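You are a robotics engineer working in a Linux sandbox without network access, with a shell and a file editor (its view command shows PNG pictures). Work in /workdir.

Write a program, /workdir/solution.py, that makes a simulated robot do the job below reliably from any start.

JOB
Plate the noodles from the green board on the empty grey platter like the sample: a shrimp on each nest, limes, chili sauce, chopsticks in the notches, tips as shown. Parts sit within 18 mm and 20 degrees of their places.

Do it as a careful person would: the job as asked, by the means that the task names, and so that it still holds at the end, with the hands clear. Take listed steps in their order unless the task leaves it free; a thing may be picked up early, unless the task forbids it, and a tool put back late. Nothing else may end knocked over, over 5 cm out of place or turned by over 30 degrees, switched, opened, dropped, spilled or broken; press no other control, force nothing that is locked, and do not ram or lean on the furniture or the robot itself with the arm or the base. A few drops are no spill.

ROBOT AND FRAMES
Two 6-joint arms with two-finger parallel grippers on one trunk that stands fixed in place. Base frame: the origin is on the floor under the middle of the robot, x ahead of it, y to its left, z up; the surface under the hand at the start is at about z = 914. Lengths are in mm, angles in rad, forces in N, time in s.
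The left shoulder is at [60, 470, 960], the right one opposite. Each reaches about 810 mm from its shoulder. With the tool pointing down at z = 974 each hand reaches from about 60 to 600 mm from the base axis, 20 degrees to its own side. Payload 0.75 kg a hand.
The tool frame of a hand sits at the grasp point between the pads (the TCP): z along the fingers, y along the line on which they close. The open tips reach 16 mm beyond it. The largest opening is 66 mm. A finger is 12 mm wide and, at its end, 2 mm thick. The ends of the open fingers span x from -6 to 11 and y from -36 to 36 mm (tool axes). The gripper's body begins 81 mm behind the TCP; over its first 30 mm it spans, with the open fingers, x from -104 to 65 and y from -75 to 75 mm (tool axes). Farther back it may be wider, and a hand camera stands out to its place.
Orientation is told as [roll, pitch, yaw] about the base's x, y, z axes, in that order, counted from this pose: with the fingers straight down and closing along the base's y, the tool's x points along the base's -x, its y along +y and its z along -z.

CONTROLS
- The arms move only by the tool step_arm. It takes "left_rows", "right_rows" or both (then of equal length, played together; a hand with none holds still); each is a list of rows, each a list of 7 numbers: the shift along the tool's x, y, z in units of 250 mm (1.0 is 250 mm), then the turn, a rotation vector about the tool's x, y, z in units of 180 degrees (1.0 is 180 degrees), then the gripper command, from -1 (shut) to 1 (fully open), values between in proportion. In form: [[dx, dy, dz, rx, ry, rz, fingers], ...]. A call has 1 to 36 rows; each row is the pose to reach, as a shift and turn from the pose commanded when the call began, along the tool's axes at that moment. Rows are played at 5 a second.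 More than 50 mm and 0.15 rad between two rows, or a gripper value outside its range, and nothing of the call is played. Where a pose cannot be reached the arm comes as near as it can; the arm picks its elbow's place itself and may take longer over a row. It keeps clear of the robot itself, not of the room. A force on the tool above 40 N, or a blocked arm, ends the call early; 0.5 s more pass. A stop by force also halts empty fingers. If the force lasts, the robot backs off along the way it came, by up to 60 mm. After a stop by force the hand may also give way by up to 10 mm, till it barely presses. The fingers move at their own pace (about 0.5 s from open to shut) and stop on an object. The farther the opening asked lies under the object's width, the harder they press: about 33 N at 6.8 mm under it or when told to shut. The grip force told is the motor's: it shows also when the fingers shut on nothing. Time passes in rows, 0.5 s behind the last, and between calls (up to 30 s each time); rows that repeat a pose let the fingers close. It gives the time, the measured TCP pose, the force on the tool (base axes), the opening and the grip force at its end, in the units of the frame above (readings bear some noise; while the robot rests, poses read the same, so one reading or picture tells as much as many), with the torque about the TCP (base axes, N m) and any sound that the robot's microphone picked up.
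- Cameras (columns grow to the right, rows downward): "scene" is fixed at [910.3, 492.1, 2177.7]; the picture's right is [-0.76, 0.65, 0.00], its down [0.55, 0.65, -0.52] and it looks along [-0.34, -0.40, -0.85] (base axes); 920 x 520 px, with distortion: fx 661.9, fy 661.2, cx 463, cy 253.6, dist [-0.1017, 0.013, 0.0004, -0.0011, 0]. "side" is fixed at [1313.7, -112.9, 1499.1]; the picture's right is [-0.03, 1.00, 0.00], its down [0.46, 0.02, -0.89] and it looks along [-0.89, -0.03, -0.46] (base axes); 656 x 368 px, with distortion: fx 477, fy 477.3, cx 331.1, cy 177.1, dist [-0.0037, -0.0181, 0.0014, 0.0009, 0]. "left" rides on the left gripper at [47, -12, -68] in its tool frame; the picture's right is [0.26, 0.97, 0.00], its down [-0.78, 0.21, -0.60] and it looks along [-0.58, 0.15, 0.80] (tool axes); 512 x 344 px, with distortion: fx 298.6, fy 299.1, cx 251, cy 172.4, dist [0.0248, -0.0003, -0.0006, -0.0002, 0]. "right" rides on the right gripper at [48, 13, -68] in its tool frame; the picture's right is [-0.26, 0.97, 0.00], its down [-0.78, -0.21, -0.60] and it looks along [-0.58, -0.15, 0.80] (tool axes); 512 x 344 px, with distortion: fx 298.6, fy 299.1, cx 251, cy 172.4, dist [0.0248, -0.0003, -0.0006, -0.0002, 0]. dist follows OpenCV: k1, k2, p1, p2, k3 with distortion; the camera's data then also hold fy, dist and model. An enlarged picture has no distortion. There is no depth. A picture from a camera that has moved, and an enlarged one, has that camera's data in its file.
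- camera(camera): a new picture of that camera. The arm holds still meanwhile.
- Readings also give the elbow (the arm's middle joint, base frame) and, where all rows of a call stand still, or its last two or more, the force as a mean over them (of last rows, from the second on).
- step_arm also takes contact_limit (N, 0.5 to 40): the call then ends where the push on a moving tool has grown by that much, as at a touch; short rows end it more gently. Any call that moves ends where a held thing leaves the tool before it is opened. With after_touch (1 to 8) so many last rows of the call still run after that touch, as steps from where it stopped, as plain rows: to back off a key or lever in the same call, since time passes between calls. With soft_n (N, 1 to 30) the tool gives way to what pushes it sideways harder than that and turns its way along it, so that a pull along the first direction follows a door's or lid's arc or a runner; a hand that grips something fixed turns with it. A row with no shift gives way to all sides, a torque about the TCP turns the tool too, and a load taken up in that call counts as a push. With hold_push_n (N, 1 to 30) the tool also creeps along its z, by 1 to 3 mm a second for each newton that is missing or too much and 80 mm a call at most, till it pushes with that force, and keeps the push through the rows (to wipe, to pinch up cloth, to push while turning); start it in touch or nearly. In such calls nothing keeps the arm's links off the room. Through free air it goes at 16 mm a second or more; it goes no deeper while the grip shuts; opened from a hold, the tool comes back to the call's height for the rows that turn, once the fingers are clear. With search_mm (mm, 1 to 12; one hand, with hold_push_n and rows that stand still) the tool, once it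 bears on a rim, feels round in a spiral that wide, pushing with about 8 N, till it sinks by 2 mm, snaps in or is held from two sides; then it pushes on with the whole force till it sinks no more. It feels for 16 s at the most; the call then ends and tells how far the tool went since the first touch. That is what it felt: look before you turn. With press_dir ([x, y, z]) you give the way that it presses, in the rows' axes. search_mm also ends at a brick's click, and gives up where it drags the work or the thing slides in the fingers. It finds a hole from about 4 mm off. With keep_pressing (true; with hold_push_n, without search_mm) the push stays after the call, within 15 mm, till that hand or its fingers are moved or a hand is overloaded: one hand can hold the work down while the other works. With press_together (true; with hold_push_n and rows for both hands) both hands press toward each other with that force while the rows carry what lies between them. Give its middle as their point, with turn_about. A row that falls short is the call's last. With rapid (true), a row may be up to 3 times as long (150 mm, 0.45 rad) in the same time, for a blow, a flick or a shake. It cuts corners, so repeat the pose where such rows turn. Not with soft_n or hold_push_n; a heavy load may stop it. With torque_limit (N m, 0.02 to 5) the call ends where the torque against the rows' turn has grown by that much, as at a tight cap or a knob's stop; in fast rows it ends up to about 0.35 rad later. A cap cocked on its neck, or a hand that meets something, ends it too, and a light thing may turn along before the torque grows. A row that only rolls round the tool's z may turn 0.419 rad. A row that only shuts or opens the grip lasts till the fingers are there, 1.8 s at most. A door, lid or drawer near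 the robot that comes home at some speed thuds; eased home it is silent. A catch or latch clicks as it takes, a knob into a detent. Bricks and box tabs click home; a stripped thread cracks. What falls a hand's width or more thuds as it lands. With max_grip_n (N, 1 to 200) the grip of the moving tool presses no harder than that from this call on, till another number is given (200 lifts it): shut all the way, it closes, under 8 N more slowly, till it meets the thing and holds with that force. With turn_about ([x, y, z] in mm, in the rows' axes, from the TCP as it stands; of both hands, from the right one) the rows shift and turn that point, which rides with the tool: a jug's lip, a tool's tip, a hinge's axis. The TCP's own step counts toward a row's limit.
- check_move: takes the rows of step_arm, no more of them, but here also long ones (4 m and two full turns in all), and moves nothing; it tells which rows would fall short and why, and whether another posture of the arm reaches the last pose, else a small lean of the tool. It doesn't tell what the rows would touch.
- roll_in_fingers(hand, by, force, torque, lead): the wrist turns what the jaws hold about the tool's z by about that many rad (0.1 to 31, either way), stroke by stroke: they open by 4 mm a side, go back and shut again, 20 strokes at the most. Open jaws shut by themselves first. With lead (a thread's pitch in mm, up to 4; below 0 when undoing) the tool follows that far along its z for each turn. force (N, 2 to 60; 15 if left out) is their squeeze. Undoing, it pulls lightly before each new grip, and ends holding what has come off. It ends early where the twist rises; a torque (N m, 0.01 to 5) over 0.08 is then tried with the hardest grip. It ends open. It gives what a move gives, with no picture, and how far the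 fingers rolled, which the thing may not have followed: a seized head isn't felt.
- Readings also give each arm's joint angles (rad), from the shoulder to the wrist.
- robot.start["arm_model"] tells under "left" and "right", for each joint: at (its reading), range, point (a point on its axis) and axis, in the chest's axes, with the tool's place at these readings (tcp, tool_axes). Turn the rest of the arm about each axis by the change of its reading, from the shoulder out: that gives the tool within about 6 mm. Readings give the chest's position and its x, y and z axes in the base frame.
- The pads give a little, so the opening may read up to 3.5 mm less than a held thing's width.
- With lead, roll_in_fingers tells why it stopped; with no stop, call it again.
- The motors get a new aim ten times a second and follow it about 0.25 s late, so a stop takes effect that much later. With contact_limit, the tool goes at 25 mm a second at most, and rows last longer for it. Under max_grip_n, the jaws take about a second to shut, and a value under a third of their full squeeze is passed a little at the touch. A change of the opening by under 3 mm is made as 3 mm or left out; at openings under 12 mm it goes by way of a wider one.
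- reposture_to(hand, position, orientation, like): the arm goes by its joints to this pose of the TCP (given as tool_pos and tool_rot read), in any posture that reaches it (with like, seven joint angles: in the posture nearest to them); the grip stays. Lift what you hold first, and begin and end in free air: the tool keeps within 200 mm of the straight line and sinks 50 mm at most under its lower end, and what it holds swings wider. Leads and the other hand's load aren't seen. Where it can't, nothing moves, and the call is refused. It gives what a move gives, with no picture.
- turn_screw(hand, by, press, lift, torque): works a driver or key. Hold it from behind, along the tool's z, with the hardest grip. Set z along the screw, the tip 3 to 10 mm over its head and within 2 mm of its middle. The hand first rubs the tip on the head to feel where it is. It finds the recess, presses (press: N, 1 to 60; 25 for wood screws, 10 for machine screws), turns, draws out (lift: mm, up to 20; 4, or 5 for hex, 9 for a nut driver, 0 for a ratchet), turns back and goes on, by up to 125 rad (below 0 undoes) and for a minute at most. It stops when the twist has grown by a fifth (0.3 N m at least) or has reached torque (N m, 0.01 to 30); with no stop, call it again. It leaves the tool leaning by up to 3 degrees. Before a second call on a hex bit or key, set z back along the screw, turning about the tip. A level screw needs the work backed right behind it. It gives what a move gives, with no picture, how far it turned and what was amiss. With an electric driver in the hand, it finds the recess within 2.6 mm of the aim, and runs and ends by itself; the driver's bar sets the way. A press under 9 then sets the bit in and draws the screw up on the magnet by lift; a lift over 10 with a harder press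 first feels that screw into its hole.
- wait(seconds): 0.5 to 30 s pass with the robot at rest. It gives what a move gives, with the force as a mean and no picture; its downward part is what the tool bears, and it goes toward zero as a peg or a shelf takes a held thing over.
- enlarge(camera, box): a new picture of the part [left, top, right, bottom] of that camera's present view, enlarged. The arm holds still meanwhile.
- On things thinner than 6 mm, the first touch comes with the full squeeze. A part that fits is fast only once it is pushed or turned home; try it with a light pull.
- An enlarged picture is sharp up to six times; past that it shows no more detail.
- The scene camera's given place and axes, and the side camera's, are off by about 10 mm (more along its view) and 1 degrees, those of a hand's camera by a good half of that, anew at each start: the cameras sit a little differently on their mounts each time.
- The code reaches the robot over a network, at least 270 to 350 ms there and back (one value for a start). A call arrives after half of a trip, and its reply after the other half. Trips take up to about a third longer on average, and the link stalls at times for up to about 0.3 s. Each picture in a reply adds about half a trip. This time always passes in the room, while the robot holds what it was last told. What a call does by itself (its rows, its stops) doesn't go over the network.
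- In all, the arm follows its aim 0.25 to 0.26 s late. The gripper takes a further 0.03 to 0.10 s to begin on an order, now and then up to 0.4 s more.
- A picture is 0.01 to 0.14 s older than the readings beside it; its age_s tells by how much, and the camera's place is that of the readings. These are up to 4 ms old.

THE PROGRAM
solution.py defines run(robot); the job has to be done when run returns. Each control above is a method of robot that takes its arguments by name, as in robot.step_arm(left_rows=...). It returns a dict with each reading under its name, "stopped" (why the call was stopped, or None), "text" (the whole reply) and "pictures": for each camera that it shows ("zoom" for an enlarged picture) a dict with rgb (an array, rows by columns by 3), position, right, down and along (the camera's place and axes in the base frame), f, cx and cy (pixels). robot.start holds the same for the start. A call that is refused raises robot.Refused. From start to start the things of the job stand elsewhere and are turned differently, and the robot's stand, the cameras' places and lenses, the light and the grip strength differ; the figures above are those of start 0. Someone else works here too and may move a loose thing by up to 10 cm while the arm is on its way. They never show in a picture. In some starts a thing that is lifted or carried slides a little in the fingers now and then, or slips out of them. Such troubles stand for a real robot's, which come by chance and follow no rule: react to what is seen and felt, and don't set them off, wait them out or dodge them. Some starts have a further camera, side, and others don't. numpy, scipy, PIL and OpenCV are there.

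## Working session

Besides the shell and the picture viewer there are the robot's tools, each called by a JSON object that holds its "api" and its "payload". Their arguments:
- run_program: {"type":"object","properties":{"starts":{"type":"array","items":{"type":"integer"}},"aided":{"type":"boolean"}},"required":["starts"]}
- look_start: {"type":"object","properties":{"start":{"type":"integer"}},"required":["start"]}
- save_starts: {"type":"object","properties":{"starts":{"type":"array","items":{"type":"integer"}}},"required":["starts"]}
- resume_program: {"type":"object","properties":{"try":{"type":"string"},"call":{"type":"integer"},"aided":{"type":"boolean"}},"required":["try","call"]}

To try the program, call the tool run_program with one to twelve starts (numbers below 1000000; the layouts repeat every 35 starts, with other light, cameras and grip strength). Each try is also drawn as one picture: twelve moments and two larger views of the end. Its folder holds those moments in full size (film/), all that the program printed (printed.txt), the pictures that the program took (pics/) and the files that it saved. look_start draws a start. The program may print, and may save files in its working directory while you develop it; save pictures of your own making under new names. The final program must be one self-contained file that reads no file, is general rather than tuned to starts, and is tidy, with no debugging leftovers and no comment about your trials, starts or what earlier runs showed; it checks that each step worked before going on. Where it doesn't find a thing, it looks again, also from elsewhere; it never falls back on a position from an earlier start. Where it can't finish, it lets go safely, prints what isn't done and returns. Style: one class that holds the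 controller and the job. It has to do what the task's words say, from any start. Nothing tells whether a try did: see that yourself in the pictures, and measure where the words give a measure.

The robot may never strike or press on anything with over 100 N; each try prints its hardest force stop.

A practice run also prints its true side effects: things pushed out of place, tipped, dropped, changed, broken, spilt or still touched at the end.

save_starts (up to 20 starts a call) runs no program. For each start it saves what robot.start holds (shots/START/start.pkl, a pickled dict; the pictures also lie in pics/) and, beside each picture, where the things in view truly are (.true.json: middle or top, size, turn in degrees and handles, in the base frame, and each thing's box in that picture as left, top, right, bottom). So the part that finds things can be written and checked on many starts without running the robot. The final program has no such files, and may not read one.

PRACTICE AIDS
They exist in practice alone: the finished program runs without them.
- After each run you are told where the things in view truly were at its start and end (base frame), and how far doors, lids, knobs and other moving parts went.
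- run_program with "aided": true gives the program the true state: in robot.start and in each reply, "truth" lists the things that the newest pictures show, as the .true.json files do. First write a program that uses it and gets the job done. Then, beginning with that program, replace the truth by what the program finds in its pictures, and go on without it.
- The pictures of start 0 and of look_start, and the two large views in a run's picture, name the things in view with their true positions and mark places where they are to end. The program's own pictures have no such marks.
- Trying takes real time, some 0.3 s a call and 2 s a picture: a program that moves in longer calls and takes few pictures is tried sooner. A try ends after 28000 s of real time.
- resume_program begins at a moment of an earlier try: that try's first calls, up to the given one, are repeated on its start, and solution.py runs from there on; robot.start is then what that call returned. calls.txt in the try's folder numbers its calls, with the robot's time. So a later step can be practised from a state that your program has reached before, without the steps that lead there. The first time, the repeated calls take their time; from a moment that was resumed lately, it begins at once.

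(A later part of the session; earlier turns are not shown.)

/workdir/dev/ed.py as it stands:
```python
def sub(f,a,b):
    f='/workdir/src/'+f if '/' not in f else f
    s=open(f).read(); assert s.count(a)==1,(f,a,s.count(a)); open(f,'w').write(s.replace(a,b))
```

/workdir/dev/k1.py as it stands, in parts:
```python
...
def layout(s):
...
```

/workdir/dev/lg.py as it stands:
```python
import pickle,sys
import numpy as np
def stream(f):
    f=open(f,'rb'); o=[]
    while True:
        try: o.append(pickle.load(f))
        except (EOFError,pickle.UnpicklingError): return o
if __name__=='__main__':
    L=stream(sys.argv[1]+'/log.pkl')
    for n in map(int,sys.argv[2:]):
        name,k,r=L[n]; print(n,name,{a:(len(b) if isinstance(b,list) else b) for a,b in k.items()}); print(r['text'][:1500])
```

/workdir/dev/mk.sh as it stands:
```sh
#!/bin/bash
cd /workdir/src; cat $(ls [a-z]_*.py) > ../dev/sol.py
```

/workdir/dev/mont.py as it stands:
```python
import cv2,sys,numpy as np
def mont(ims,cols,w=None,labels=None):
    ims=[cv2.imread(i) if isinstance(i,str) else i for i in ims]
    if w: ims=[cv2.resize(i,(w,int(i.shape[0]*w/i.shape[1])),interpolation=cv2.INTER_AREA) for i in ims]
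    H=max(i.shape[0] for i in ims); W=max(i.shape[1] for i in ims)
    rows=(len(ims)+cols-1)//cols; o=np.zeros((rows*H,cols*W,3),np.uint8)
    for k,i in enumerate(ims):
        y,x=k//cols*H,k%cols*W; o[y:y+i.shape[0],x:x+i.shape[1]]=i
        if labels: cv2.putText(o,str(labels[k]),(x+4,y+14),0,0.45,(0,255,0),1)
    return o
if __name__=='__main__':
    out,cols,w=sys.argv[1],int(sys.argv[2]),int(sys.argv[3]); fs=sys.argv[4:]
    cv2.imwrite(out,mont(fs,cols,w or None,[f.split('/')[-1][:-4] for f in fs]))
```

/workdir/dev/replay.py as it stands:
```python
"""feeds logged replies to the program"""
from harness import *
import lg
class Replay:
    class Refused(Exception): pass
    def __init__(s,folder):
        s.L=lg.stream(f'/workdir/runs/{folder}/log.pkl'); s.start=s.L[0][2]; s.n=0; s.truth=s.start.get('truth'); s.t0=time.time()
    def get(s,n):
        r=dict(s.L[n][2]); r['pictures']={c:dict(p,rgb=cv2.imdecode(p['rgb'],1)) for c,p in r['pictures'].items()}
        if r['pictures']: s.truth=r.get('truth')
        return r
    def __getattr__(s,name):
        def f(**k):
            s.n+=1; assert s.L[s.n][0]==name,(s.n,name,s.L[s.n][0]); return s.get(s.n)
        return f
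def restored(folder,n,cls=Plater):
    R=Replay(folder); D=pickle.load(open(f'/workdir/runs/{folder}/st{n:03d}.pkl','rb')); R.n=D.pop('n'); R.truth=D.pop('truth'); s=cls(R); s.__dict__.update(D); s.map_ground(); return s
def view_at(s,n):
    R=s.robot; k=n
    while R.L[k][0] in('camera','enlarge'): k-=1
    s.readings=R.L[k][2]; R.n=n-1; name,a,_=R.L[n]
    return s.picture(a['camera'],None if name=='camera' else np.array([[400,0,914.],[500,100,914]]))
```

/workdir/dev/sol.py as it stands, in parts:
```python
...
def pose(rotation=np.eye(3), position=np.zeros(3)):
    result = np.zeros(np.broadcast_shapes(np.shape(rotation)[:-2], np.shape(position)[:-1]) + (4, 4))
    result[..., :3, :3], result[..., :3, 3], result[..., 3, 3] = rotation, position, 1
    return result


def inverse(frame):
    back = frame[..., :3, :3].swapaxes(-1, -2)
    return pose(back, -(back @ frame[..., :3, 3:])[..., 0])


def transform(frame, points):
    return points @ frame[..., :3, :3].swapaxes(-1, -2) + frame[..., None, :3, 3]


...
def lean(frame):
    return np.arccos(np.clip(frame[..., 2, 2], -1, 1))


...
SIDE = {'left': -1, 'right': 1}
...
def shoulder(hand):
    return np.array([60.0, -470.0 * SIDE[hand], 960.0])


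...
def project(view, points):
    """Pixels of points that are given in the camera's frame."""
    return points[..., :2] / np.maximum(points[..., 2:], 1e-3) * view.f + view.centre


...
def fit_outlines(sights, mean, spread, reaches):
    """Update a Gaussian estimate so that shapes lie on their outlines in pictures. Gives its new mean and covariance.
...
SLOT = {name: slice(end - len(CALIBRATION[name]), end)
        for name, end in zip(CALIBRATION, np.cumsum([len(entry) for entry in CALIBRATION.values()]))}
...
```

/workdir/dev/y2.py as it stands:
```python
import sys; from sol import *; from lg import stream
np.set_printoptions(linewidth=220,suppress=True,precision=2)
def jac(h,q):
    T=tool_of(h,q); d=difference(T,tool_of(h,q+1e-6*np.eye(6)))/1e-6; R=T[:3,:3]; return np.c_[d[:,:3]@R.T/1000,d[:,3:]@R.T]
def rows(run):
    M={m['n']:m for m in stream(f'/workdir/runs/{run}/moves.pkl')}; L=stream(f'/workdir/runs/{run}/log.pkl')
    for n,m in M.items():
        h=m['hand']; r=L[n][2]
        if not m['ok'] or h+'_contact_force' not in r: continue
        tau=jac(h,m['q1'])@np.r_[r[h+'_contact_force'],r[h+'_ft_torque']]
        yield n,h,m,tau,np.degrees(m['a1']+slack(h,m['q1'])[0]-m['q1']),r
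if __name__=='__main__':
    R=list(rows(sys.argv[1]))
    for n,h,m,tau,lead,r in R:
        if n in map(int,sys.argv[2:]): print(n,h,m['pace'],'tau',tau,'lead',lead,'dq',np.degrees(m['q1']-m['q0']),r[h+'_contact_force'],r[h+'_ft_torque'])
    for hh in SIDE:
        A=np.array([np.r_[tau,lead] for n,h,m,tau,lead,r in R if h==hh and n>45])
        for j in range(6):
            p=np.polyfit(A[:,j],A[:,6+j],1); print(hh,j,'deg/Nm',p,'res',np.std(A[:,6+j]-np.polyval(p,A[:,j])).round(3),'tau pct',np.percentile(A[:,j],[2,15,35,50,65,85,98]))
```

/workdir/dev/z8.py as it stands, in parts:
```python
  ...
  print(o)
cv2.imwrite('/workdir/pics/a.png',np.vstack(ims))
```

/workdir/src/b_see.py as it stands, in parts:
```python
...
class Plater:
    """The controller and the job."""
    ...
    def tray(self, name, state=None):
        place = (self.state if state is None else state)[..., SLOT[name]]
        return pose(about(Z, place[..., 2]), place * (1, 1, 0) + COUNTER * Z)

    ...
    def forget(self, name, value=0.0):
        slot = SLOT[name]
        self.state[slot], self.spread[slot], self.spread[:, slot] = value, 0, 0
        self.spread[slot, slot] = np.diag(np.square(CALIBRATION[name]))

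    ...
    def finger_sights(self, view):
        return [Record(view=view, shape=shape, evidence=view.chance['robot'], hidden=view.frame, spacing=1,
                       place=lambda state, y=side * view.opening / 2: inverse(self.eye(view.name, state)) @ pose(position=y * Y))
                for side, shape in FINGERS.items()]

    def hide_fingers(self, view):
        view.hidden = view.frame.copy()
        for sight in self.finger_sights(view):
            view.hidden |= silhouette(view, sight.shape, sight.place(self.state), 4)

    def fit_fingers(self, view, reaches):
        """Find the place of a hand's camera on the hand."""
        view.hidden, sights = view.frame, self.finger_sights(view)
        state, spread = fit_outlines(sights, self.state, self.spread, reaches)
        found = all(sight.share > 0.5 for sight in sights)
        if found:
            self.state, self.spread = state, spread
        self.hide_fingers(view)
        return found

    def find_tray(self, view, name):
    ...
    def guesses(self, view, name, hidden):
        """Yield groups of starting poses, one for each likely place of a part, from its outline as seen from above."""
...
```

```bash
cd /workdir/dev; cat > z13.py <<'E'
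from replay import *
for f in [f'020_start{k}' for k in(0,1,2,3,5,6,8,9,10,11,12)]+[f'021_start{k}' for k in(43,44,46,47,82,117,152,187)]:
  s=Plater(Replay(f)); o=f[9:].ljust(4); N=[i for i,x in enumerate(s.robot.L) if x[0]=='camera' and x[1]['camera']!='scene'][:16]; V=[view_at(s,n) for n in N]
  for h in SIDE:
    W=[v for v in V if v.name==h]
    for v in W: v.hidden=v.frame
    S=s.finger_sights(W[0]); st,sp=fit_outlines(S,s.state,s.spread,(14,10,8,6,4,2,1,.7)); e0=st[SLOT[h,'eye']]
    S=[x for v in W[1:] for x in s.finger_sights(v)]
    for x in S: x.evidence=np.clip(-4*x.view.colour[...,2]-1.4,x.view.chance['robot'],1)
    st,sp=fit_outlines(S,s.state,s.spread,(14,10,8,6,4,2,1,.7)); e=st[SLOT[h,'eye']]; sh=[x.share for x in S]
    o+=f' {h} {min(sh):.2f} {np.mean(sh):.2f} {e[:3]} d{e[:3]-e0[:3]} {np.degrees(e[3:]-e0[3:])}'
  print(o)
E
./mk.sh; python z13.py
```

```text
0    left 0.84 0.93 [ 2.5 -1.3  3.4] d[-0.4  0.2  0.1] [0.2 0.2 0. ] right 0.75 0.96 [ 3.8  3.8 -4. ] d[-0.1  0.1 -0. ] [0.1 0.1 0.1]
1    left 0.83 0.94 [-2.6  5.7 -0.3] d[-0.2  0.   0.1] [ 0.   0.1 -0. ] right 0.81 0.96 [-7.2  3.  -1. ] d[ -2.3   4.9 -12. ] [-0.5 -0.4  0.3]
2    left 0.86 0.93 [  0.5   1.5 -14.6] d[-0.2 -0.2  0.1] [-0.1  0.1 -0. ] right 0.00 0.46 [-10.9   3.1  -6. ] d[  1.9   2.5 -13.7] [ 0.4  0.3 -0. ]
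3    left 0.79 0.91 [  2.    3.8 -13.1] d[-0.3 -0.1  0.1] [-0.   0.2 -0.1] right 0.79 0.94 [2.1 1.9 7.9] d[ 0.  -0.2  0.1] [-0.1  0.   0.1]
5    left 0.84 0.94 [ 5.9 -2.2 -6.6] d[0.2 0.1 0.1] [ 0.1 -0.1 -0. ] right 0.73 0.92 [-5.6 -0.1  2.4] d[0.5 0.2 0.1] [ 0.2 -0.3 -0. ]
6    left 0.85 0.93 [ 3.6  0.4 -1. ] d[-0.2 -0.1  0.1] [-0.   0.1 -0.1] right 0.81 0.94 [ 4.   1.4 -4.1] d[-0.1 -0.1 -0. ] [-0.1  0.1  0.1]
8    left 0.72 0.92 [ 2.3 -3.4 14.2] d[-0.3 -0.   0.1] [ 0.   0.2 -0. ] right 0.78 0.93 [ 1.7 -1.7 -2.4] d[ 0.5 -0.3  0.2] [-0.1 -0.2  0.1]
9    left 0.82 0.94 [ 5.7 -0.6 -5.1] d[-0. -0.  0.] [ 0. -0. -0.] right 0.83 0.96 [ 4.8 -0.1  2.1] d[ 0.  -0.2  0.1] [-0.1  0.   0.1]
10   left 0.79 0.92 [-0.5 -1.  -5.7] d[-0.4 -0.   0.1] [ 0.   0.2 -0.1] right 0.64 0.92 [-1.5 -3.4  4.4] d[ 0.5 -0.2  0.2] [-0.1 -0.3  0. ]
11   left 0.83 0.95 [ -2.5  -2.6 -10.1] d[-0.5  0.1  0.1] [ 0.1  0.3 -0. ] right 0.83 0.95 [-2.1  3.4 -0.1] d[ 0.4 -0.1  0.1] [ 0.  -0.2  0. ]
12   left 0.61 0.91 [-4.5  3.3 10.6] d[-0.1 -0.1  0.1] [-0.1  0.1 -0. ] right 0.83 0.96 [-0.3  0.8  5.4] d[-0.  0.  0.] [0. 0. 0.]
43   left 0.73 0.89 [-3.5  3.3 -2.8] d[-0.2  0.1  0.1] [ 0.1  0.1 -0. ] right 0.85 0.96 [-4.5 -0.  -0.4] d[ 0.5 -0.1  0.1] [ 0.  -0.2  0.1]Traceback (most recent call last):
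  File "/workdir/dev/z13.py", line 11, in <module>
    o+=f' {h} {min(sh):.2f} {np.mean(sh):.2f} {e[:3]} d{e[:3]-e0[:3]} {np.degrees(e[3:]-e0[3:])}'
               ~~~^^^^
ValueError: min() iterable argument is empty
```

```bash
cd /workdir/dev; cat > e.py <<'E'
from ed import sub
sub('b_see.py','''        return [Record(view=view, shape=shape, evidence=view.chance['robot'], hidden=view.frame, spacing=1,
''','''        dark = np.clip(-4 * view.colour[..., 2] - 1.4, view.chance['robot'], 1)
        return [Record(view=view, shape=shape, evidence=dark, hidden=view.frame, spacing=1,
''')
sub('b_see.py','''    def fit_fingers(self, view, reaches):
        """Find the place of a hand's camera on the hand."""
        view.hidden, sights = view.frame, self.finger_sights(view)
        state, spread = fit_outlines(sights, self.state, self.spread, reaches)
        found = all(sight.share > 0.5 for sight in sights)
        if found:
            self.state, self.spread = state, spread
        self.hide_fingers(view)
        return found
''','''    def fit_fingers(self, hand, views):
        """Find the place of a hand's camera on the hand, from the best of several first guesses."""
        fits = []
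        for view in views:
            view.hidden = view.frame
        sights = [sight for view in views for sight in self.finger_sights(view)]
        for guess in (0 * X, *(sign * step for step in (7 * X, 6 * Y, 11 * Z) for sign in (1, -1))):
            self.forget((hand, 'eye'), np.append(guess, (0, 0, 0)))
            state, spread = fit_outlines(sights, self.state, self.spread, (12, 10, 8, 6, 4, 3, 2, 1, 0.7))
            fits.append((np.nan_to_num([sight.share for sight in sights]).mean(), state, spread))
        share, self.state, self.spread = max(fits, key=lambda fit: fit[0])
        self.fits = fits
        for view in views:
            self.hide_fingers(view)
        return share > 0.75
''')
E
python e.py; ./mk.sh; cat > z13.py <<'E'
from replay import *
for f in [f'020_start{k}' for k in(0,1,2,3,5,6,8,9,10,11,12)]+[f'021_start{k}' for k in(43,)]:
  s=Plater(Replay(f)); o=f[9:].ljust(4); N=[i for i,x in enumerate(s.robot.L) if x[0]=='camera' and x[1]['camera']!='scene'][:16]; V=[view_at(s,n) for n in N]
  for h in SIDE:
    W=[v for v in V if v.name==h]; t=time.process_time()
    s.fit_fingers(h,W[1::2]); e=s.state[SLOT[h,'eye']]
    o+=f' {h} '+' '.join(f'{x[0]*100:.0f}' for x in s.fits)+f' {e[:3]} {time.process_time()-t:.1f}s'
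  print(o)
E
python z13.py
```

```text
0    left 91 92 91 91 91 91 91 [ 2.6 -1.4  3.4] 1.3s right 97 97 97 97 97 97 97 [ 3.9  3.7 -4. ] 1.3s
1    left 92 92 92 92 92 92 92 [-2.6  5.7 -0.3] 1.3s right 94 17 94 94 94 94 48 [-7.2  3.  -0.9] 0.8s
2    left 93 93 93 92 93 93 93 [  0.6   1.5 -14.6] 0.8s right 45 8 94 49 38 58 36 [-12.4   0.7   7.7] 0.9s
3    left 89 89 90 89 89 89 89 [  2.    3.7 -13.2] 1.4s right 95 95 95 95 95 95 95 [2.1 1.9 7.9] 1.4s
5    left 92 92 41 92 92 92 92 [ 5.8 -2.2 -6.6] 1.4s right 91 91 91 91 91 91 91 [-5.7 -0.2  2.4] 1.1s
6    left 92 93 92 92 93 92 92 [ 3.6  0.4 -1. ] 0.8s right 95 95 95 95 95 95 95 [ 4.1  1.5 -4.1] 1.1s
8    left 91 91 54 91 91 91 91 [ 2.4 -3.4 14.2] 1.0s right 93 92 93 93 93 92 93 [ 1.6 -1.7 -2.4] 1.0s
9    left 94 94 40 94 94 94 94 [ 5.6 -0.6 -5.1] 1.1s right 97 97 97 97 97 97 97 [ 4.8 -0.1  2.2] 1.1s
10   left 89 89 89 89 89 89 89 [-0.4 -1.  -5.7] 1.2s right 94 94 94 94 94 94 94 [-1.6 -3.4  4.4] 1.1s
11   left 94 94 94 94 94 94 94 [ -2.4  -2.6 -10.1] 1.2s right 97 97 97 97 97 97 97 [-2.1  3.4 -0.1] 1.3s
12   left 91 37 91 91 46 91 27 [-4.5  3.3 10.6] 1.2s right 97 97 97 97 97 97 97 [-0.2  0.8  5.4] 1.2s
43   left 89 89 90 89 89 89 90 [-3.4  3.2 -2.8] 1.1s right 97 97 97 97 97 97 97 [-4.6 -0.1 -0.3] 1.0s
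```

```bash
cd /workdir/dev; cat k1.py; echo ------; cat x5.py; echo -----; cat x1.py | head -60; cat data.py
```

```text
# kinematic dry run of the planner on the true layouts
import sys,time,pickle,json; t0=time.time()
from sol import *
np.set_printoptions(linewidth=220,suppress=True,precision=1)
NAME={'noodle nest':'nest','jumbo shrimp':'shrimp','lime wedge':'lime','chili sauce dish':'dish','red chopstick':'stick'}
def layout(s):
    P=Plater(Record(start=pickle.load(open(f'/workdir/shots/{s}/start.pkl','rb')))); T={}
    for c in('scene','side','left','right'):
        try: L=json.load(open(f'/workdir/shots/{s}/pics/000_{c}.true.json'))['things']
        except FileNotFoundError: continue
        for t in L: T[t['name'],tuple(t['centre'])]=t
    T=list(T.values())
    for n,k in(('oblong platter','platter'),('garnish board','board')):
        t=[t for t in T if t['name']==n][0]; P.state[SLOT[k]]=*t['centre'][:2],np.radians(t['yaw'])
    P.map_ground()
    for t in T:
        if t['name'] in NAME:
            k=NAME[t['name']]; sh=KINDS[k].shape; tilt=t['tilt'] if t['tilt']<90 else abs(t['tilt']-120); R=about(Z,np.radians(t['yaw']+180*(t['tilt']>=90)))
            az=np.linspace(0,2*np.pi,72); C=pose(turn(np.radians(tilt)*np.c_[np.cos(az),np.sin(az),0*az])@R,t['centre']); C=lowered(sh,C,P.ground)
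            P.things.append(Record(kind=k,pose=C[C[:,2,3].argmin()]))
    return P
if __name__=='__main__':
 print('import',time.time()-t0,{k:len(g.costs) for k,g in GRIPS.items()})
 for s in map(int,sys.argv[1:]):
    try: P=layout(s)
    except IndexError: print(s,'no truth'); continue
    t0=time.time(); o=[]
    for r in range(30):
        pl=P.places()
        if all(p.thing for p in pl): break
        m=P.next_move(pl)
        if not m: o.append('STUCK '+str([p.kind for p in pl if not p.thing])); break
        g=P.choose_grip(m); th=m.thing; G=inverse(th.pose)@g.tool; tools=m.goal@(ANY_TURN if KINDS[th.kind].round else LEEWAY[th.kind]).poses@G
        c=P.strain(m.hand,tools,g.opening,g.width,P.obstacles([t for t in P.things if t is not th]))
        o.append(f"{th.kind[:2]}{m.hand[0].upper()}{'' if m.final else '>'}{m.cost:.0f}[{180-np.degrees(lean(g.tool)):.0f},{180-np.degrees(lean(tools[c.argmin()])):.0f}{'' if th.kind not in('shrimp','lime') else ',w%.0f'%g.width}]"); th.pose=m.goal
    print(s,len(P.things),r,f'{time.time()-t0:.0f}s',' '.join(o),flush=True)
------
"""wide random grip trials on one lime at an easy spot"""
from harness import *
from x4 import gripfor
import re
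def trial(s,hand,th,p,home,rng):
    s.focus=th; s.grip[hand]=2*p['opening']/OPEN-1; g=gripfor(s,hand,th,p)
    if not s.travel(hand,g@pose(position=-48*Z)): return
    s.look(hand,th)
    if not any(t is th for t in s.things) or lean(th.pose)>.01: return
    g=gripfor(s,hand,th,p)
    if g is None: return
    start=th.pose.copy()
    s.move(hand,[g@pose(position=-36*Z)],8); s.settle(hand,shifted(g,2*Z),6)
    for depth in (0,1,2,3,4,5,6,7):
        s.move(hand,[shifted(g,-depth*Z)],3,touching=True)
        if s.upward_push(hand)>3.5 and depth: break
    p['touch']=inverse(start)@s.tool(hand)
    if p['hover']: s.move(hand,[shifted(s.tool(hand),p['hover']*Z)],3,touching=True)
    q=fingers_at(s.tool(hand),p['opening']); r=dict(p,hand=hand,cl=(q[:,2]-height_at(s.ground,q)).min(),rel=inverse(start)@s.tool(hand),want=inverse(start)@g,up=s.upward_push(hand),n=s.robot.n,start=start)
    ws=[s.set_fingers(hand,0,max_grip_n=p['force'])]; T0=s.tool(hand); r['f']=s.readings[hand+'_finger_force']; r['up2']=s.upward_push(hand); r['rel2']=inverse(start)@T0
    s.things=[t for t in s.things if t is not th]; s.held=th; th.in_hand=ih=inverse(T0)@th.pose; th.width=ws[0]
    ok=ws[0]>5 and s.move(hand,[shifted(T0,9*Z)],3); ws.append(s.readings[hand+'_gripper_width']); res=0
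    if ok and ws[-1]>5:
        res=1; ok=s.move(hand,[shifted(T0,16*Z)]+[shifted(T0,(a,b,16)) for a,b in((0,7),(0,-7),(7,0),(-7,0))*3]+[shifted(T0,16*Z)]*4,24); ws.append(s.readings[hand+'_gripper_width'])
    if ok and ws[-1]>5:
        res=2; s.look(hand); r['turn']=difference(ih,th.in_hand); r['truth']=s.cmp(th)
        new=pose(about(Z,rng.uniform(-.6,.6))@start[:3,:3],np.append(home,start[2,3])); T=new@inverse(th.in_hand if np.linalg.norm(r['turn'][3:])<.5 else ih)
        q=fingers_at(T,ws[0]); T=shifted(T,(1.5-(q[:,2]-height_at(s.ground,q)).min())*Z)
        j=s.joints_for(hand,T)
        if not((j>JOINT_RANGE[0])&(j<JOINT_RANGE[1])).all() or abs(j[5]-joints_of(hand,s.read_tool(hand))[5])>1.5: T,new=shifted(T0,.5*Z),start
        s.move(hand,[shifted(T,16*Z)],15); s.move(hand,[shifted(T,6*Z),T],4,touching=True); start=new
    r.update(res=res,ws=ws); pickle.dump(r,s.tf); s.tf.flush(); say('TRIAL',{k:v for k,v in r.items() if np.ndim(v)<2})
    th.pose=start; s.things.append(th); s.let_go(hand,p['opening'])
    if res<2: s.look(hand,th)
def lime(rng):
    p=dict(kind='lime',clear=1.3,over=0,hover=0,force=rng.choice([9,12]),tilt=round(rng.uniform(-48,48)))
    if rng.random()<.65: return dict(p,site=(round(rng.uniform(-9,15),1),1,-9),bearing=0,sway=round(rng.uniform(-13,-5)),opening=35,width=21.5)
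    y=rng.uniform(-4,2.5)+np.interp(p['tilt'],(5,35),(0,-6))
    return dict(p,site=(0,round(y,1),-9),bearing=90,sway=0,opening=66,width=52,hover=rng.choice([0,2,3.5,5]))
def run(robot,maker=lime,until=1700,trial=trial):
    s=Dbg(Log(robot)); s.tf=open('trials.pkl','wb'); rng=np.random.default_rng(int(abs(robot.start['left_tool_pos'][0]*1000+robot.start['right_tool_pos'][1]*77)))
    try:
        s.calibrate(); s.survey(); hand='left'
        spots=grid(np.arange(300,520,10),np.arange(150,600,10),(0,)); d=np.linalg.norm((spots-shoulder(hand))[:,:2],axis=1)
        occ=with_things(s.ground,s.things); ring=np.array([about(Z,a)@X*r for a in np.linspace(0,6.28,16) for r in(15,30,45,60)])
        flat=np.ptp(height_at(occ,spots[:,None]+ring),axis=1); best=np.argmin(flat*10+abs(d-370)); home=spots[best,:2]; say('HOME',home,flat[best],d[best])
        for k in range(8):
            L=[t for t in s.things if t.kind=='lime']
            if min(np.linalg.norm(t.pose[:2,3]-home) for t in L)<30: break
            M=[Record(thing=t,hand=hand,goal=lowered(KINDS['lime'].shape,pose(t.pose[:3,:3],np.append(home,0)),s.ground)) for t in L]
            m=min(M,key=lambda m:(s.pick_costs(hand,m.thing)[0]+s.put_costs(hand,'lime',m.goal,[t for t in s.things if t is not m.thing])).min())
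            if s.pick(m): s.put(m)
            s.survey()
        k=0
        while s.readings['t']<until and k<250:
            k+=1
            for _ in range(25):
                p=maker(rng); c=[t for t in s.things if t.kind==p['kind'] and lean(t.pose)<.01]
                c=[t for t in sorted(c,key=lambda t:np.linalg.norm(t.pose[:2,3]-home))[:1+(_>15)] if gripfor(s,hand,t,p) is not None]
                if c: break
            if not c or p['kind'] in s.missing() and k%6==0: s.survey(); continue
            trial(s,hand,c[0],p,home if np.linalg.norm(c[0].pose[:2,3]-home)<50 else c[0].pose[:2,3],rng)
    except Exception: say(traceback.format_exc()); print(traceback.format_exc()[-400:])
-----
from harness import *
def trial(s,hand,kind,near,site,bearing,sway,tilt,clear,opening,force,flips=(0,np.pi),pre=None,pace=8):
    def get():
        c=[t for t in s.things if t.kind==kind and np.linalg.norm(t.pose[:2,3]-near)<70]
        return c[0] if c else None
    if not get(): s.survey()
    th=s.focus=get()
    def grip():
        T=[]
        for flip in flips:
            ax=about(Z,np.radians(bearing))@about(X,np.radians(sway))@about(Y,np.radians(tilt))@DOWN@about(Z,flip)
            base=pose(about(Z,heading(th.pose)),th.pose[:3,3])
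            t=base@pose(ax,site)@pose(position=-TIP); p=fingers_at(t,opening); d=(p[:,2]-height_at(s.ground,p)).min()-clear
            T.append(shifted(t,-d*Z))
        return min(T,key=lambda t:abs(s.joints_for(hand,t)[5]))
    s.grip[hand]=2*opening/OPEN-1
    for k in range(2):
        if np.linalg.norm(difference(s.tool(hand),grip()@pose(position=-48*Z))*(1,1,1,60,60,60))>8 or not hasattr(s,'looked'):
            s.travel(hand,grip()@pose(position=-48*Z)); s.look(hand); s.looked=1
            if not get(): s.survey()
            th=s.focus=get()
    g=grip(); home=th.pose.copy()
    s.move(hand,[g@pose(position=-36*Z)],8); s.settle(hand,g,6,1.0)
    p=fingers_at(s.tool(hand),opening); c=(p[:,2]-height_at(s.ground,p)).min(); e=(inverse(home)@s.tool(hand))[:3,3]-(inverse(home)@g)[:3,3]
    ws=[s.set_fingers(hand,0,max_grip_n=pre)] if pre else []
    ws+=[s.set_fingers(hand,0,max_grip_n=force)]; T0=s.tool(hand); f=s.readings[hand+'_finger_force']
    s.things=[t for t in s.things if t is not th]; s.held=th; th.in_hand=ih=inverse(T0)@th.pose
    ok=s.move(hand,[shifted(T0,8*Z),shifted(T0,30*Z)],pace); ws+=[s.readings[hand+'_gripper_width']]
    if ok and ws[-1]>3: ok=s.move(hand,[shifted(T0,(0,15,30)),shifted(T0,(0,-15,30)),shifted(T0,(0,15,30))]+[shifted(T0,(0,0,30))]*12,24); ws.append(s.readings[hand+'_gripper_width'])
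    res='LOST'
    if ok and ws[-1]>3:
        s.look(hand); d=difference(ih,th.in_hand); res=f'ok turn {np.round(np.degrees(d[3:]))} '+s.cmp(th).split('yaw')[-1]
        back=np.append(near-home[:2,3],0); back*=min(1,15/np.linalg.norm(back)); home=shifted(home,back)
        s.move(hand,[shifted(T0,back+9*Z),shifted(T0,back+6*Z),shifted(T0,back+1.5*Z)],6)
    say('TRIAL',f'y{site[1]:.1f} b{bearing} sw{sway} ti{tilt} xd{np.sign((inverse(home)@T0)[int(bearing>45),0]):.0f} cl{c:.1f} e{e[1]:.1f} F{force} w',*ws,res[:4] if res=='LOST' else 'ok t'+res.split('/')[-1])
    th.pose=home; th.spread=POSE_SPREAD; s.things.append(th); s.held=None
    s.set_fingers(hand,opening); s.move(hand,[s.tool(hand)@pose(position=-48*Z)],10); s.look(hand)
import pickle,cv2,glob,json,numpy as np
from kin import *
def load(run):
    L=pickle.load(open(run+'/log.pkl','rb')); out=[]
    for n,k,r in L[1:]:
        if 'file' in r:
            c=list(r['pictures'].values())[0]
            out.append(dict(run=run,cam=k['camera'],zoom=n=='enlarge',tag=r['tag'],n=r['n'],file=run+'/'+r['file'],pic=c,state=r['state'],truth=r.get('truth')))
    return L,out
def pic(e):
    p=dict(e['pic']); p['rgb']=cv2.imread(e['file'])[...,::-1].copy(); return p
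RUNS=sorted(glob.glob('/workdir/runs/006_start*'),key=lambda s:int(s.split('start')[-1]))
```

```bash
cd /workdir/dev; sed -n 1,22p x4.py; cat > z14.py <<'E'
import json,numpy as np
from k1 import *
for s in range(35):
    try: P=layout(s)
    except IndexError: print(s,'no truth'); continue
    B=inverse(P.tray('board'))
    print(s,'board',P.state[SLOT['board']][:2],round(np.degrees(P.state[SLOT['board']][2])),'pl',P.state[SLOT['platter']][:2],round(np.degrees(P.state[SLOT['platter']][2])),*[f"| {t.pose[:3,3].round()} l{np.degrees(lean(t.pose)):.0f} d{min(np.linalg.norm((t.pose[:3,3]-shoulder(h))[:2]) for h in SIDE):.0f}" for t in P.things if t.kind=='lime'])
E
python z14.py
```

```text
"""random grip trials on limes and shrimps, in many starts"""
from harness import *
from y2 import jac
def tau2(s,h): return (jac(h,joints_of(h,s.read_tool(h)))@np.r_[s.readings[h+'_contact_force'],s.readings[h+'_ft_torque']])[1]
def gripfor(s,hand,th,p):
    T=[]
    for flip in(0,np.pi):
        ax=about(Z,np.radians(p['bearing']))@about(X,np.radians(p['sway']))@about(Y,np.radians(p['tilt']))@DOWN@about(Z,flip)
        t=pose(about(Z,heading(th.pose)),th.pose[:3,3])@pose(ax,p['site'])@pose(position=p.get('depth',0)*Z-TIP); q=fingers_at(t,p['opening'])
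        d=(q[:,2]-height_at(s.ground,q)).min()-p['clear']; T.append(shifted(t,-d*Z) if d<0 or not p.get('depth') else t)
    T=np.array(T); c=s.strain(hand,shifted(T,.3*Z),p['opening'],p['width'],s.obstacles([t for t in s.things if t is not th]))
    c=c+.3*abs(s.joints_for(hand,T)[:,5]-joints_of(hand,s.read_tool(hand))[5])
    return T[c.argmin()] if np.isfinite(c.min()) else None
def trial(s,hand,th,p,home):
    s.focus=th; s.grip[hand]=2*p['opening']/OPEN-1; g=gripfor(s,hand,th,p)
    if not s.travel(hand,g@pose(position=-48*Z)): return
    s.look(hand,th)
    if not any(t is th for t in s.things): return
    g=gripfor(s,hand,th,p)
    if g is None: return
    start=th.pose.copy(); touch=p.get('over',0)
    s.move(hand,[g@pose(position=-36*Z)],8); s.settle(hand,shifted(g,2*(touch>0)*Z),6); t0=tau2(s,hand)
0 board [449. 190.] -86 pl [ 468. -164.] -11 | [562.  35. 934.] l0 d664 | [497. 376. 930.] l23 d447
1 board [450. 204.] -94 pl [ 465. -167.] -85 | [553.  32. 934.] l0 d659 | [308. 144. 930.] l17 d410
2 board [509. 234.] -90 pl [ 472. -132.] -91 | [614.  64. 934.] l0 d687 | [508. 110. 934.] l0 d575
3 board [442. 316.] -88 pl [405. -68.] -77 | [506. 136. 929.] l32 d557 | [283. 438. 924.] l0 d225
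4 board [474. 202.] -98 pl [ 468. -219.] -11 | [531.  11. 930.] l39 d658 | [459.  20. 934.] l0 d601
5 board [462. 217.] -96 pl [ 464. -143.] 31 | [581.  58. 932.] l18 d664 | [314. 155. 931.] l14 d405
6 board [499. 238.] -97 pl [521. -97.] -166 | [595.  92. 934.] l0 d655 | [582. 179. 934.] l0 d598
7 board [464. 370.] -97 pl [456. -43.] -7 | [545. 201. 934.] l0 d555 | [466. 314. 934.] l0 d435
8 no truth
9 board [453. 256.] -90 pl [ 533. -147.] -32 | [589. 118. 931.] l20 d635 | [451.  97. 934.] l0 d540
10 board [450. 183.] -90 pl [ 454. -139.] -6 | [568.  34. 934.] l0 d669 | [451.  81. 934.] l0 d552
11 board [449. 203.] -92 pl [ 454. -148.] 5 | [389.  75. 934.] l0 d514 | [547.  13. 930.] l16 d668
12 board [411. 272.] -85 pl [496. -69.] 21 | [505. 128. 934.] l0 d561 | [421. 149. 934.] l0 d483
13 board [492. 299.] -88 pl [ 529. -112.] -25 | [571. 174. 934.] l0 d591 | [412. 479. 929.] l28 d352
14 board [444. 327.] -83 pl [513. -92.] -165 | [529. 170. 934.] l0 d557 | [317. 211. 931.] l15 d365
15 board [423. 220.] -89 pl [ 487. -157.] 2 | [500.  94. 934.] l0 d579 | [425.  96. 934.] l0 d523
16 no truth
17 board [437. 125.] -85 pl [ 514. -226.] -17 | [533. -34. 934.] l0 d643 | [448.   1. 934.] l0 d609
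18 board [453. 362.] -91 pl [441. -87.] -26 | [572. 190. 934.] l0 d584 | [466. 183. 932.] l25 d497
19 no truth
20 board [433. 290.] -85 pl [ 501. -120.] -3 | [286. 238. 924.] l0 d324 | [489.  98. 924.] l0 d568
21 board [457. 245.] -98 pl [ 499. -153.] 98 | [550.  87. 934.] l0 d622 | [439. 123. 934.] l0 d514
22 board [445. 195.] -90 pl [ 492. -165.] -80 | [516.  51. 934.] l0 d619 | [445.  71. 934.] l0 d554
23 board [460. 209.] -97 pl [ 468. -169.] 175 | [580.  51. 924.] l0 d668 | [430. 109. 934.] l0 d517
24 board [445. 245.] -90 pl [468. -73.] 170 | [304. 274. 930.] l16 d313 | [511.  76. 934.] l0 d599
25 board [445. 195.] -90 pl [ 474. -148.] -179 | [520.  68. 934.] l0 d611 | [364.  91. 934.] l0 d486
26 board [494. 345.] -95 pl [502. -53.] -164 | [542. 201. 934.] l0 d552 | [352. 308. 930.] l36 d334
27 board [456. 305.] -91 pl [ 518. -105.] 35 | [516. 137. 934.] l0 d565 | [440. 171. 934.] l0 d484
28 board [445. 195.] -90 pl [ 397. -201.] -86 | [520.  68. 934.] l0 d611 | [445.  71. 934.] l0 d554
29 board [449. 195.] -89 pl [ 376. -168.] -91 | [554.  29. 934.] l0 d662 | [307. 219. 928.] l19 d352
30 board [456. 261.] -75 pl [ 494. -104.] 14 | [562. 159. 934.] l0 d591 | [489. 142. 934.] l0 d540
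31 board [447. 208.] -89 pl [ 482. -213.] 34 | [551.  47. 934.] l0 d648 | [586. 144. 929.] l29 d619
32 no truth
33 board [434. 306.] -92 pl [467. -25.] -170 | [550. 143. 934.] l0 d589 | [510. 485. 929.] l35 d450
34 board [440. 190.] -88 pl [ 469. -169.] 16 | [591.  57. 927.] l11 d673 | [459.  91. 934.] l0 d550
```

```bash
cd /workdir/runs/020_start10; awk '/^\[160 /,/^\[215 /' dbg.txt | grep -v '   move' | cut -c1-190 | head -90
```

```text
[160 402s]   see scene p10 b10  
        upd shrimp [411.5 -95.7 957.6] by 1.5/25 m0.79 e0.91 err [0.6 1.2 0.6] yaw -28 tilt 0/0
[160 402s] PLACES xxxx-x----- missing [] real 464s
[160 402s] MOVE shrimp right final cost 0.1 [411.5 -95.7 957.6] lean 0 -> [412.1 -98.  957.6] err [0.6 1.2 0.6] yaw -28 tilt 0/0
[160 402s]   grip w44.0 tilt 0 at [412.9 -90.1 969.6]
[162 413s]   see right p9 b10  
        upd shrimp [409.2 -97.1 957.6] by 2.7/26 m0.79 e0.64 err [-1.6 -0.1  0.6] yaw -2 tilt 0/0
[162 413s]   grip w41.0 tilt 0 at [409.8 -87.3 969.6]
[165 421s]    fingers 0 -> 40.2 4.2 
[167 424s]    fingers 0 -> 40.2 4.0 
[169 426s]   held shrimp shift(tool) [-1.2 -2.7  0.6] turn [-1.4  6.7 -0.2] m0.77 e0.67 err [-1.6 -0.3 -0.2] yaw -4 tilt 7/0
[169 426s]   see right p8 b10 
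[174 433s]    fingers 51.2 -> 51.3 0.1 
[176 435s]   see right p9 b10  
        upd shrimp [412.1 -97.6 957.6] by 0.9/2 m0.82 e0.73 err [-1.6  0.3  0.6] yaw -1 tilt 0/0
[178 443s]   see scene p10 b10 
[179 443s]   see scene p10 b10  
        upd shrimp [414.1 -96.4 957.6] by 1.4/30 m0.81 e0.84 err [0.3 1.6 0.6] yaw -31 tilt 0/0
[179 443s] PLACES xxxx-x----- missing [] real 512s
[179 443s] MOVE shrimp right final cost 0.1 [414.1 -96.4 957.6] lean 0 -> [412.1 -98.1 957.6] err [0.3 1.6 0.6] yaw -31 tilt 0/0
[179 443s]   grip w44.0 tilt 0 at [416.4 -91.1 969.6]
[181 455s]   see right p10 b10  
        upd shrimp [412.1 -97.9 957.6] by 2.5/29 m0.82 e0.56 err [-1.6  0.1  0.6] yaw -2 tilt 0/0
[181 455s]   grip w41.0 tilt 0 at [413.9 -88.3 969.6]
[185 463s]    fingers 0 -> 40.5 3.6 
[187 466s]    fingers 0 -> 40.5 3.6 
[189 468s]   held shrimp shift(tool) [-2.2 -2.2  0.7] turn [-3.3  4.2  0.6] m0.79 e0.74 err [-1.   0.3 -0.7] yaw -3 tilt 5/0
[189 468s]   see right p9 b10 
[192 473s]    fingers 51.5 -> 51.3 0.1 
[194 475s]   see right p9 b10  
        upd shrimp [410.8 -97.9 957.6] by 1.5/3 m0.79 e0.72 err [-1.8  0.2  0.6] yaw -1 tilt 0/0
[196 482s]   see scene p10 b10 
[197 482s]   see scene p10 b10  
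        upd shrimp [413.1 -96.6 957.6] by 1.6/30 m0.83 e0.94 err [0.5 1.4 0.6] yaw -31 tilt 0/0
[197 482s] PLACES xxxx-x----- missing [] real 564s
[197 482s] MOVE shrimp right final cost 0.1 [413.1 -96.6 957.6] lean 0 -> [411.9 -98.2 957.6] err [0.5 1.4 0.6] yaw -31 tilt 0/0
[197 482s]   grip w44.0 tilt 0 at [415.5 -91.4 969.6]
[199 494s]   see right p10 b10  
        upd shrimp [410.8 -97.9 957.6] by 2.6/29 m0.81 e0.64 err [-1.8  0.1  0.6] yaw -2 tilt 0/0
[199 494s]   grip w41.0 tilt 0 at [412.6 -88.3 969.6]
[202 501s]    fingers 0 -> 40.5 3.1 
[204 504s]    fingers 0 -> 40.5 3.9 
[206 506s]   held shrimp shift(tool) [-2.2 -2.6  2.2] turn [-1.   2.1 -0.8] m0.71 e0.73 err [-1.2  0.5 -2. ] yaw -2 tilt 2/0
[206 506s]   see right p10 b10 
[210 512s]    fingers 51.5 -> 51.6 0.1 
[212 514s]   see right p9 b10  
        upd shrimp [411.2 -99.8 957.6] by 1.9/0 m0.85 e0.62 err [-1.4  0.3  0.6] yaw -0 tilt 0/0
[214 522s]   see scene p10 b10 
[215 522s]   see scene p10 b10  
```

```bash
cd /workdir/dev; cat > z15.py <<'E'
from replay import *
from mont import mont
s=restored('020_start10',160,Dbg); ims=[]
th=[t for t in s.things if t.kind=='shrimp' and abs(t.pose[1,3]+96)<5][0]
for n in (160,162):
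    v=view_at(s,n); c=project(v,transform(inverse(v.pose),th.pose[None,:3,3]))[0].astype(int); r=int(45*v.f/np.linalg.norm(v.pose[:3,3]-th.pose[:3,3]))
    raw=s.robot.get(n)['pictures']; raw=list(raw.values())[0]['rgb'][...,::-1]
    cut=lambda im: cv2.resize(cv2.getRectSubPix(np.ascontiguousarray(im),(2*r,2*r),tuple(map(float,c))),(280,280),interpolation=cv2.INTER_CUBIC)
    ch=np.dstack([v.chance['nest'],v.chance['shrimp'],v.chance['red']])
    ims+=[cut(raw),cut(cv2.imread(f'/workdir/runs/020_start10/v{n:03d}.jpg')),cut((ch*255).astype(np.uint8))]
    print(v.f/np.linalg.norm(v.pose[:3,3]-th.pose[:3,3]),raw.shape)
cv2.imwrite('/workdir/pics/a.png',mont(ims,3))
E
python z15.py
```

```text
1.598454678283183 (518, 920, 3)
2.2843811995165386 (344, 512, 3)
```

View /workdir/pics/a.png

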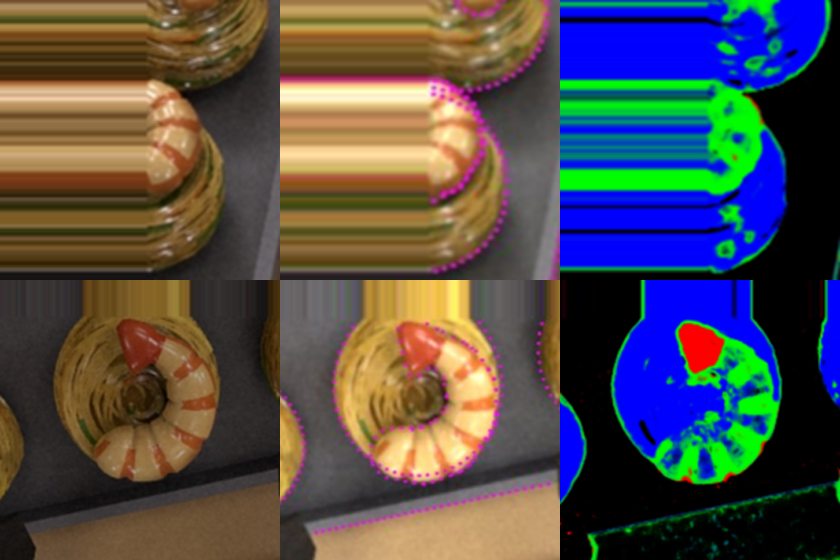

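```bash
cd /workdir/runs/020_start11; awk '/^\[200 /,/^\[259 /' dbg.txt | cut -c1-170 | head -75
```

```text
[200 505s]   see scene p10 b10 
[200 505s] PLACES xxxxx------ missing [] real 646s
[200 505s] MOVE shrimp left final cost 2.4 [433.9 162.8 931.6] lean 0 -> [ 329.9 -129.3  957.6] err [-0.5  0.7  0.6] yaw 2 tilt 0/0
[200 505s]   grip w44.0 tilt 32 at [435.2 165.8 947.2]
[201 516s]    move l 36 to [432.9 191.5 987.7] err [-1.1 -0.6  2.4] 0.4 up 1.5 w 56.1 0.0   
[202 516s]   see left p7 b8  
        upd lime [548.9   6.6 930.8] by 4.6/8 m0.72 e1.00 err [ 2.9 -1.1  0.8] yaw 5 tilt 14/16 
        upd dish [457.8  14.6 931.3] by 2.6/7 m0.90 e0.90 err [ 0.8 -1.5 -0.7] yaw 0 tilt 23/20 
        upd shrimp [434.2 164.5 931.6] by 1.7/7 m0.82 e0.77 err [-0.4  2.3  0.6] yaw -5 tilt 0/0
[202 516s]   grip w43.0 tilt 32 at [432.4 171.4 947.2]
[203 519s]    move l 8 to [427.7 190.1 977.5] err [1.9 0.7 1. ] 0.1 up 0.2 w 56.1 0.2   
[204 522s]    move l 6 to [432.4 171.4 947.2] err [0.1 0.5 2.1] 0.2 up 1.6 w 56.1 0.0   
[205 523s]    move l 6 to [432.4 171.4 947.2] err [0.5 0.2 1.2] 0.2 up 2.7 w 56.1 0.0   
[206 525s]    fingers 0 -> 41.8 3.1 
[207 527s]    move l 3 to [432.  171.2 955.7] err [-0.6  0.9 -2.2] 0.2 up -1.8 w 31.5 0.0 stopped in row 4 (left hand): the held thing left the tool; the comman  
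[208 528s]    fingers 0 -> 15.8 1.5 
[209 530s]    fingers 55.0 -> 55.2 0.1 
[210 532s]    move l 10 to [425.  198.9 997. ] err [1.3 0.3 5.6] 0.8 up -2.3 w 55.2 0.1   
[210 532s] PICK FAILED
[211 537s]    move l 42 to [ 250.  700. 1140.] err [-1.4  0.4  2.3] 0.4 up -1.3 w 55.2 0.0   
[212 537s]   see scene p9 b10  
        upd lime [547.1   8.1 929.7] by 2.6/6 m0.91 e0.98 err [ 1.   0.4 -0.3] yaw -0 tilt 16/16 
        upd dish [456.8  17.1 930.6] by 2.8/6 m0.83 e0.74 err [-0.3  1.1 -1.4] yaw 0 tilt 17/20
[213 537s]   see scene p10 b10  
        upd shrimp [435.  153.7 931.6] by 10.7/10 m0.93 e0.96 err [-0.5  0.6  0.6] yaw -0 tilt 0/0
[213 537s] PLACES xxxxx------ missing [] real 688s
[213 537s] MOVE shrimp left final cost 2.5 [435.  153.7 931.6] lean 0 -> [ 330.  -129.3  957.6] err [-0.5  0.6  0.6] yaw -0 tilt 0/0
[213 537s]   grip w44.0 tilt 32 at [437.1 156.2 947.2]
[214 548s]    move l 36 to [442.5 181.4 987.7] err [ 0.8 -2.   4.6] 0.9 up 0.2 w 55.2 0.1   
[215 548s]   see left p8 b7  
        upd dish [458.1  15.2 931.3] by 2.7/7 m0.89 e0.80 err [ 0.9 -0.8 -0.7] yaw 0 tilt 24/20 
        upd shrimp [434.8 155.2 931.6] by 1.6/1 m0.88 e0.78 err [-0.9  2.1  0.6] yaw -2 tilt 0/0
[215 548s]   grip w44.0 tilt 32 at [437.  157.7 947.2]
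[216 550s]    move l 8 to [441.5 176.5 977.6] err [ 1.9 -0.2  1.2] 0.6 up 2.2 w 55.2 0.1   
[217 552s]    move l 6 to [437.  157.7 947.2] err [ 1.5 -1.5  2. ] 0.4 up 1.5 w 55.2 0.1   
[218 553s]    move l 6 to [437.  157.7 947.2] err [ 1.2 -1.3  1.8] 0.4 up -0.1 w 55.2 0.1   
[219 554s]    move l 6 to [437.  157.7 947.2] err [2.  0.4 1.9] 0.4 up 0.6 w 55.2 0.0   
[220 556s]    fingers 0 -> 41.4 3.7 
[221 558s]    move l 3 to [438.2 158.1 958.7] err [ 0.4  0.  -1.7] 0.1 up -3.1 w 31.9 0.2 stopped in row 3 (left hand): the held thing left the tool; the comman  
[222 559s]    fingers 0 -> 14.1 0.1 
[223 561s]    fingers 56.0 -> 55.4 0.0 
[224 563s]    move l 10 to [444.4 184.9 999.3] err [0.8 0.1 7.2] 1.3 up -2.3 w 55.4 0.0   
[224 563s] PICK FAILED
[225 569s]    move l 42 to [ 250.  700. 1140.] err [ 1.5  1.4 -0.6] 0.4 up 0.3 w 55.4 0.1   
[226 569s]   see scene p9 b10 
[227 569s]   see scene p10 b10  
        upd shrimp [429.8 153.1 931.6] by 5.3/5 m0.89 e0.89 err [0.2 1.  0.6] yaw -5 tilt 0/0
[227 569s] PLACES xxxxx------ missing [] real 736s
[227 569s] MOVE shrimp left final cost 3.0 [429.8 153.1 931.6] lean 0 -> [ 330.1 -129.3  957.6] err [0.2 1.  0.6] yaw -5 tilt 0/0
[227 569s]   grip w43.0 tilt 32 at [429.1 165.  944.2]
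[228 580s]    move l 36 to [430.2 190.8 984.6] err [ 0.8 -1.   2.7] 0.2 up 1.9 w 55.4 0.0   
[229 580s]   see left b10  
        upd shrimp [428.7 156.1 931.6] by 3.2/5 m0.91 e0.97 err [-1.2  3.7  0.6] yaw 0 tilt 0/0
[229 580s]   grip w43.0 tilt 25 at [427.3 166.7 944.9]
[230 583s]    move l 8 to [427.6 181.8 977.7] err [-0.9 -0.2  0.9] 0.4 up -1.3 w 55.4 0.0   
[231 585s]    move l 6 to [427.3 166.7 944.9] err [ 1.6 -0.3  2.2] 0.5 up 2.0 w 55.4 0.0   
[232 586s]    move l 6 to [427.3 166.7 944.9] err [ 0.5 -1.3  1.2] 0.3 up 1.3 w 55.4 0.0   
[233 587s]    move l 6 to [427.3 166.7 944.9] err [-0.  -1.1  0.9] 0.2 up 1.3 w 55.4 0.1   
[234 590s]    fingers 0 -> 41.1 3.9 
[235 592s]    move l 3 to [427.2 166.6 953.5] err [ 0.9 -0.1  1. ] 0.2 up -2.5 w 26.0 0.1 stopped in row 3 (left hand): the held thing left the tool; the comman  
[236 593s]    fingers 0 -> 5.9 0.1 
[237 595s]    fingers 55.0 -> 54.8 0.1 
[238 597s]    move l 10 to [ 428.2  187.5 1000.1] err [0.5 0.2 7.9] 1.3 up -2.5 w 54.8 0.1   
[238 597s] PICK FAILED
[239 604s]    move l 42 to [ 250.  700. 1140.] err [ 0.3 -1.4 -0.7] 0.3 up -2.2 w 54.8 0.2   
[240 604s]   see scene p9 b10 
[241 604s]   see scene p10 b10  
        upd shrimp [425.7 148.4 931.6] by 8.1/9 m0.90 e0.83 err [1.  1.  0.6] yaw -6 tilt 0/0 
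        upd stick [402.9 286.9 942.1] by 6.4/3 m0.77 e0.54 err [ 5.1 52.4  0.1] yaw -179 tilt 0/0
[241 604s] PLACES xxxxx------ missing [] real 788s
[241 604s] MOVE shrimp left relay cost 2.8 [425.7 148.4 931.6] lean 0 -> [330.    0.  921.6] err [1.  1.  0.6] yaw -6 tilt 0/0
[241 604s]   grip w44.0 tilt 0 at [425.8 144.7 943.6]
[242 614s]    move l 36 to [425.8 144.7 991.6] err [-1.7 -2.5  1.3] 0.1 up -1.2 w 54.8 0.2   
[243 614s]   see left p10 b10  
        upd dish [457.5  14.3 930.3] by 3.6/4 m0.86 e0.84 err [ 0.3 -1.9 -1.7] yaw 0 tilt 20/20 
```

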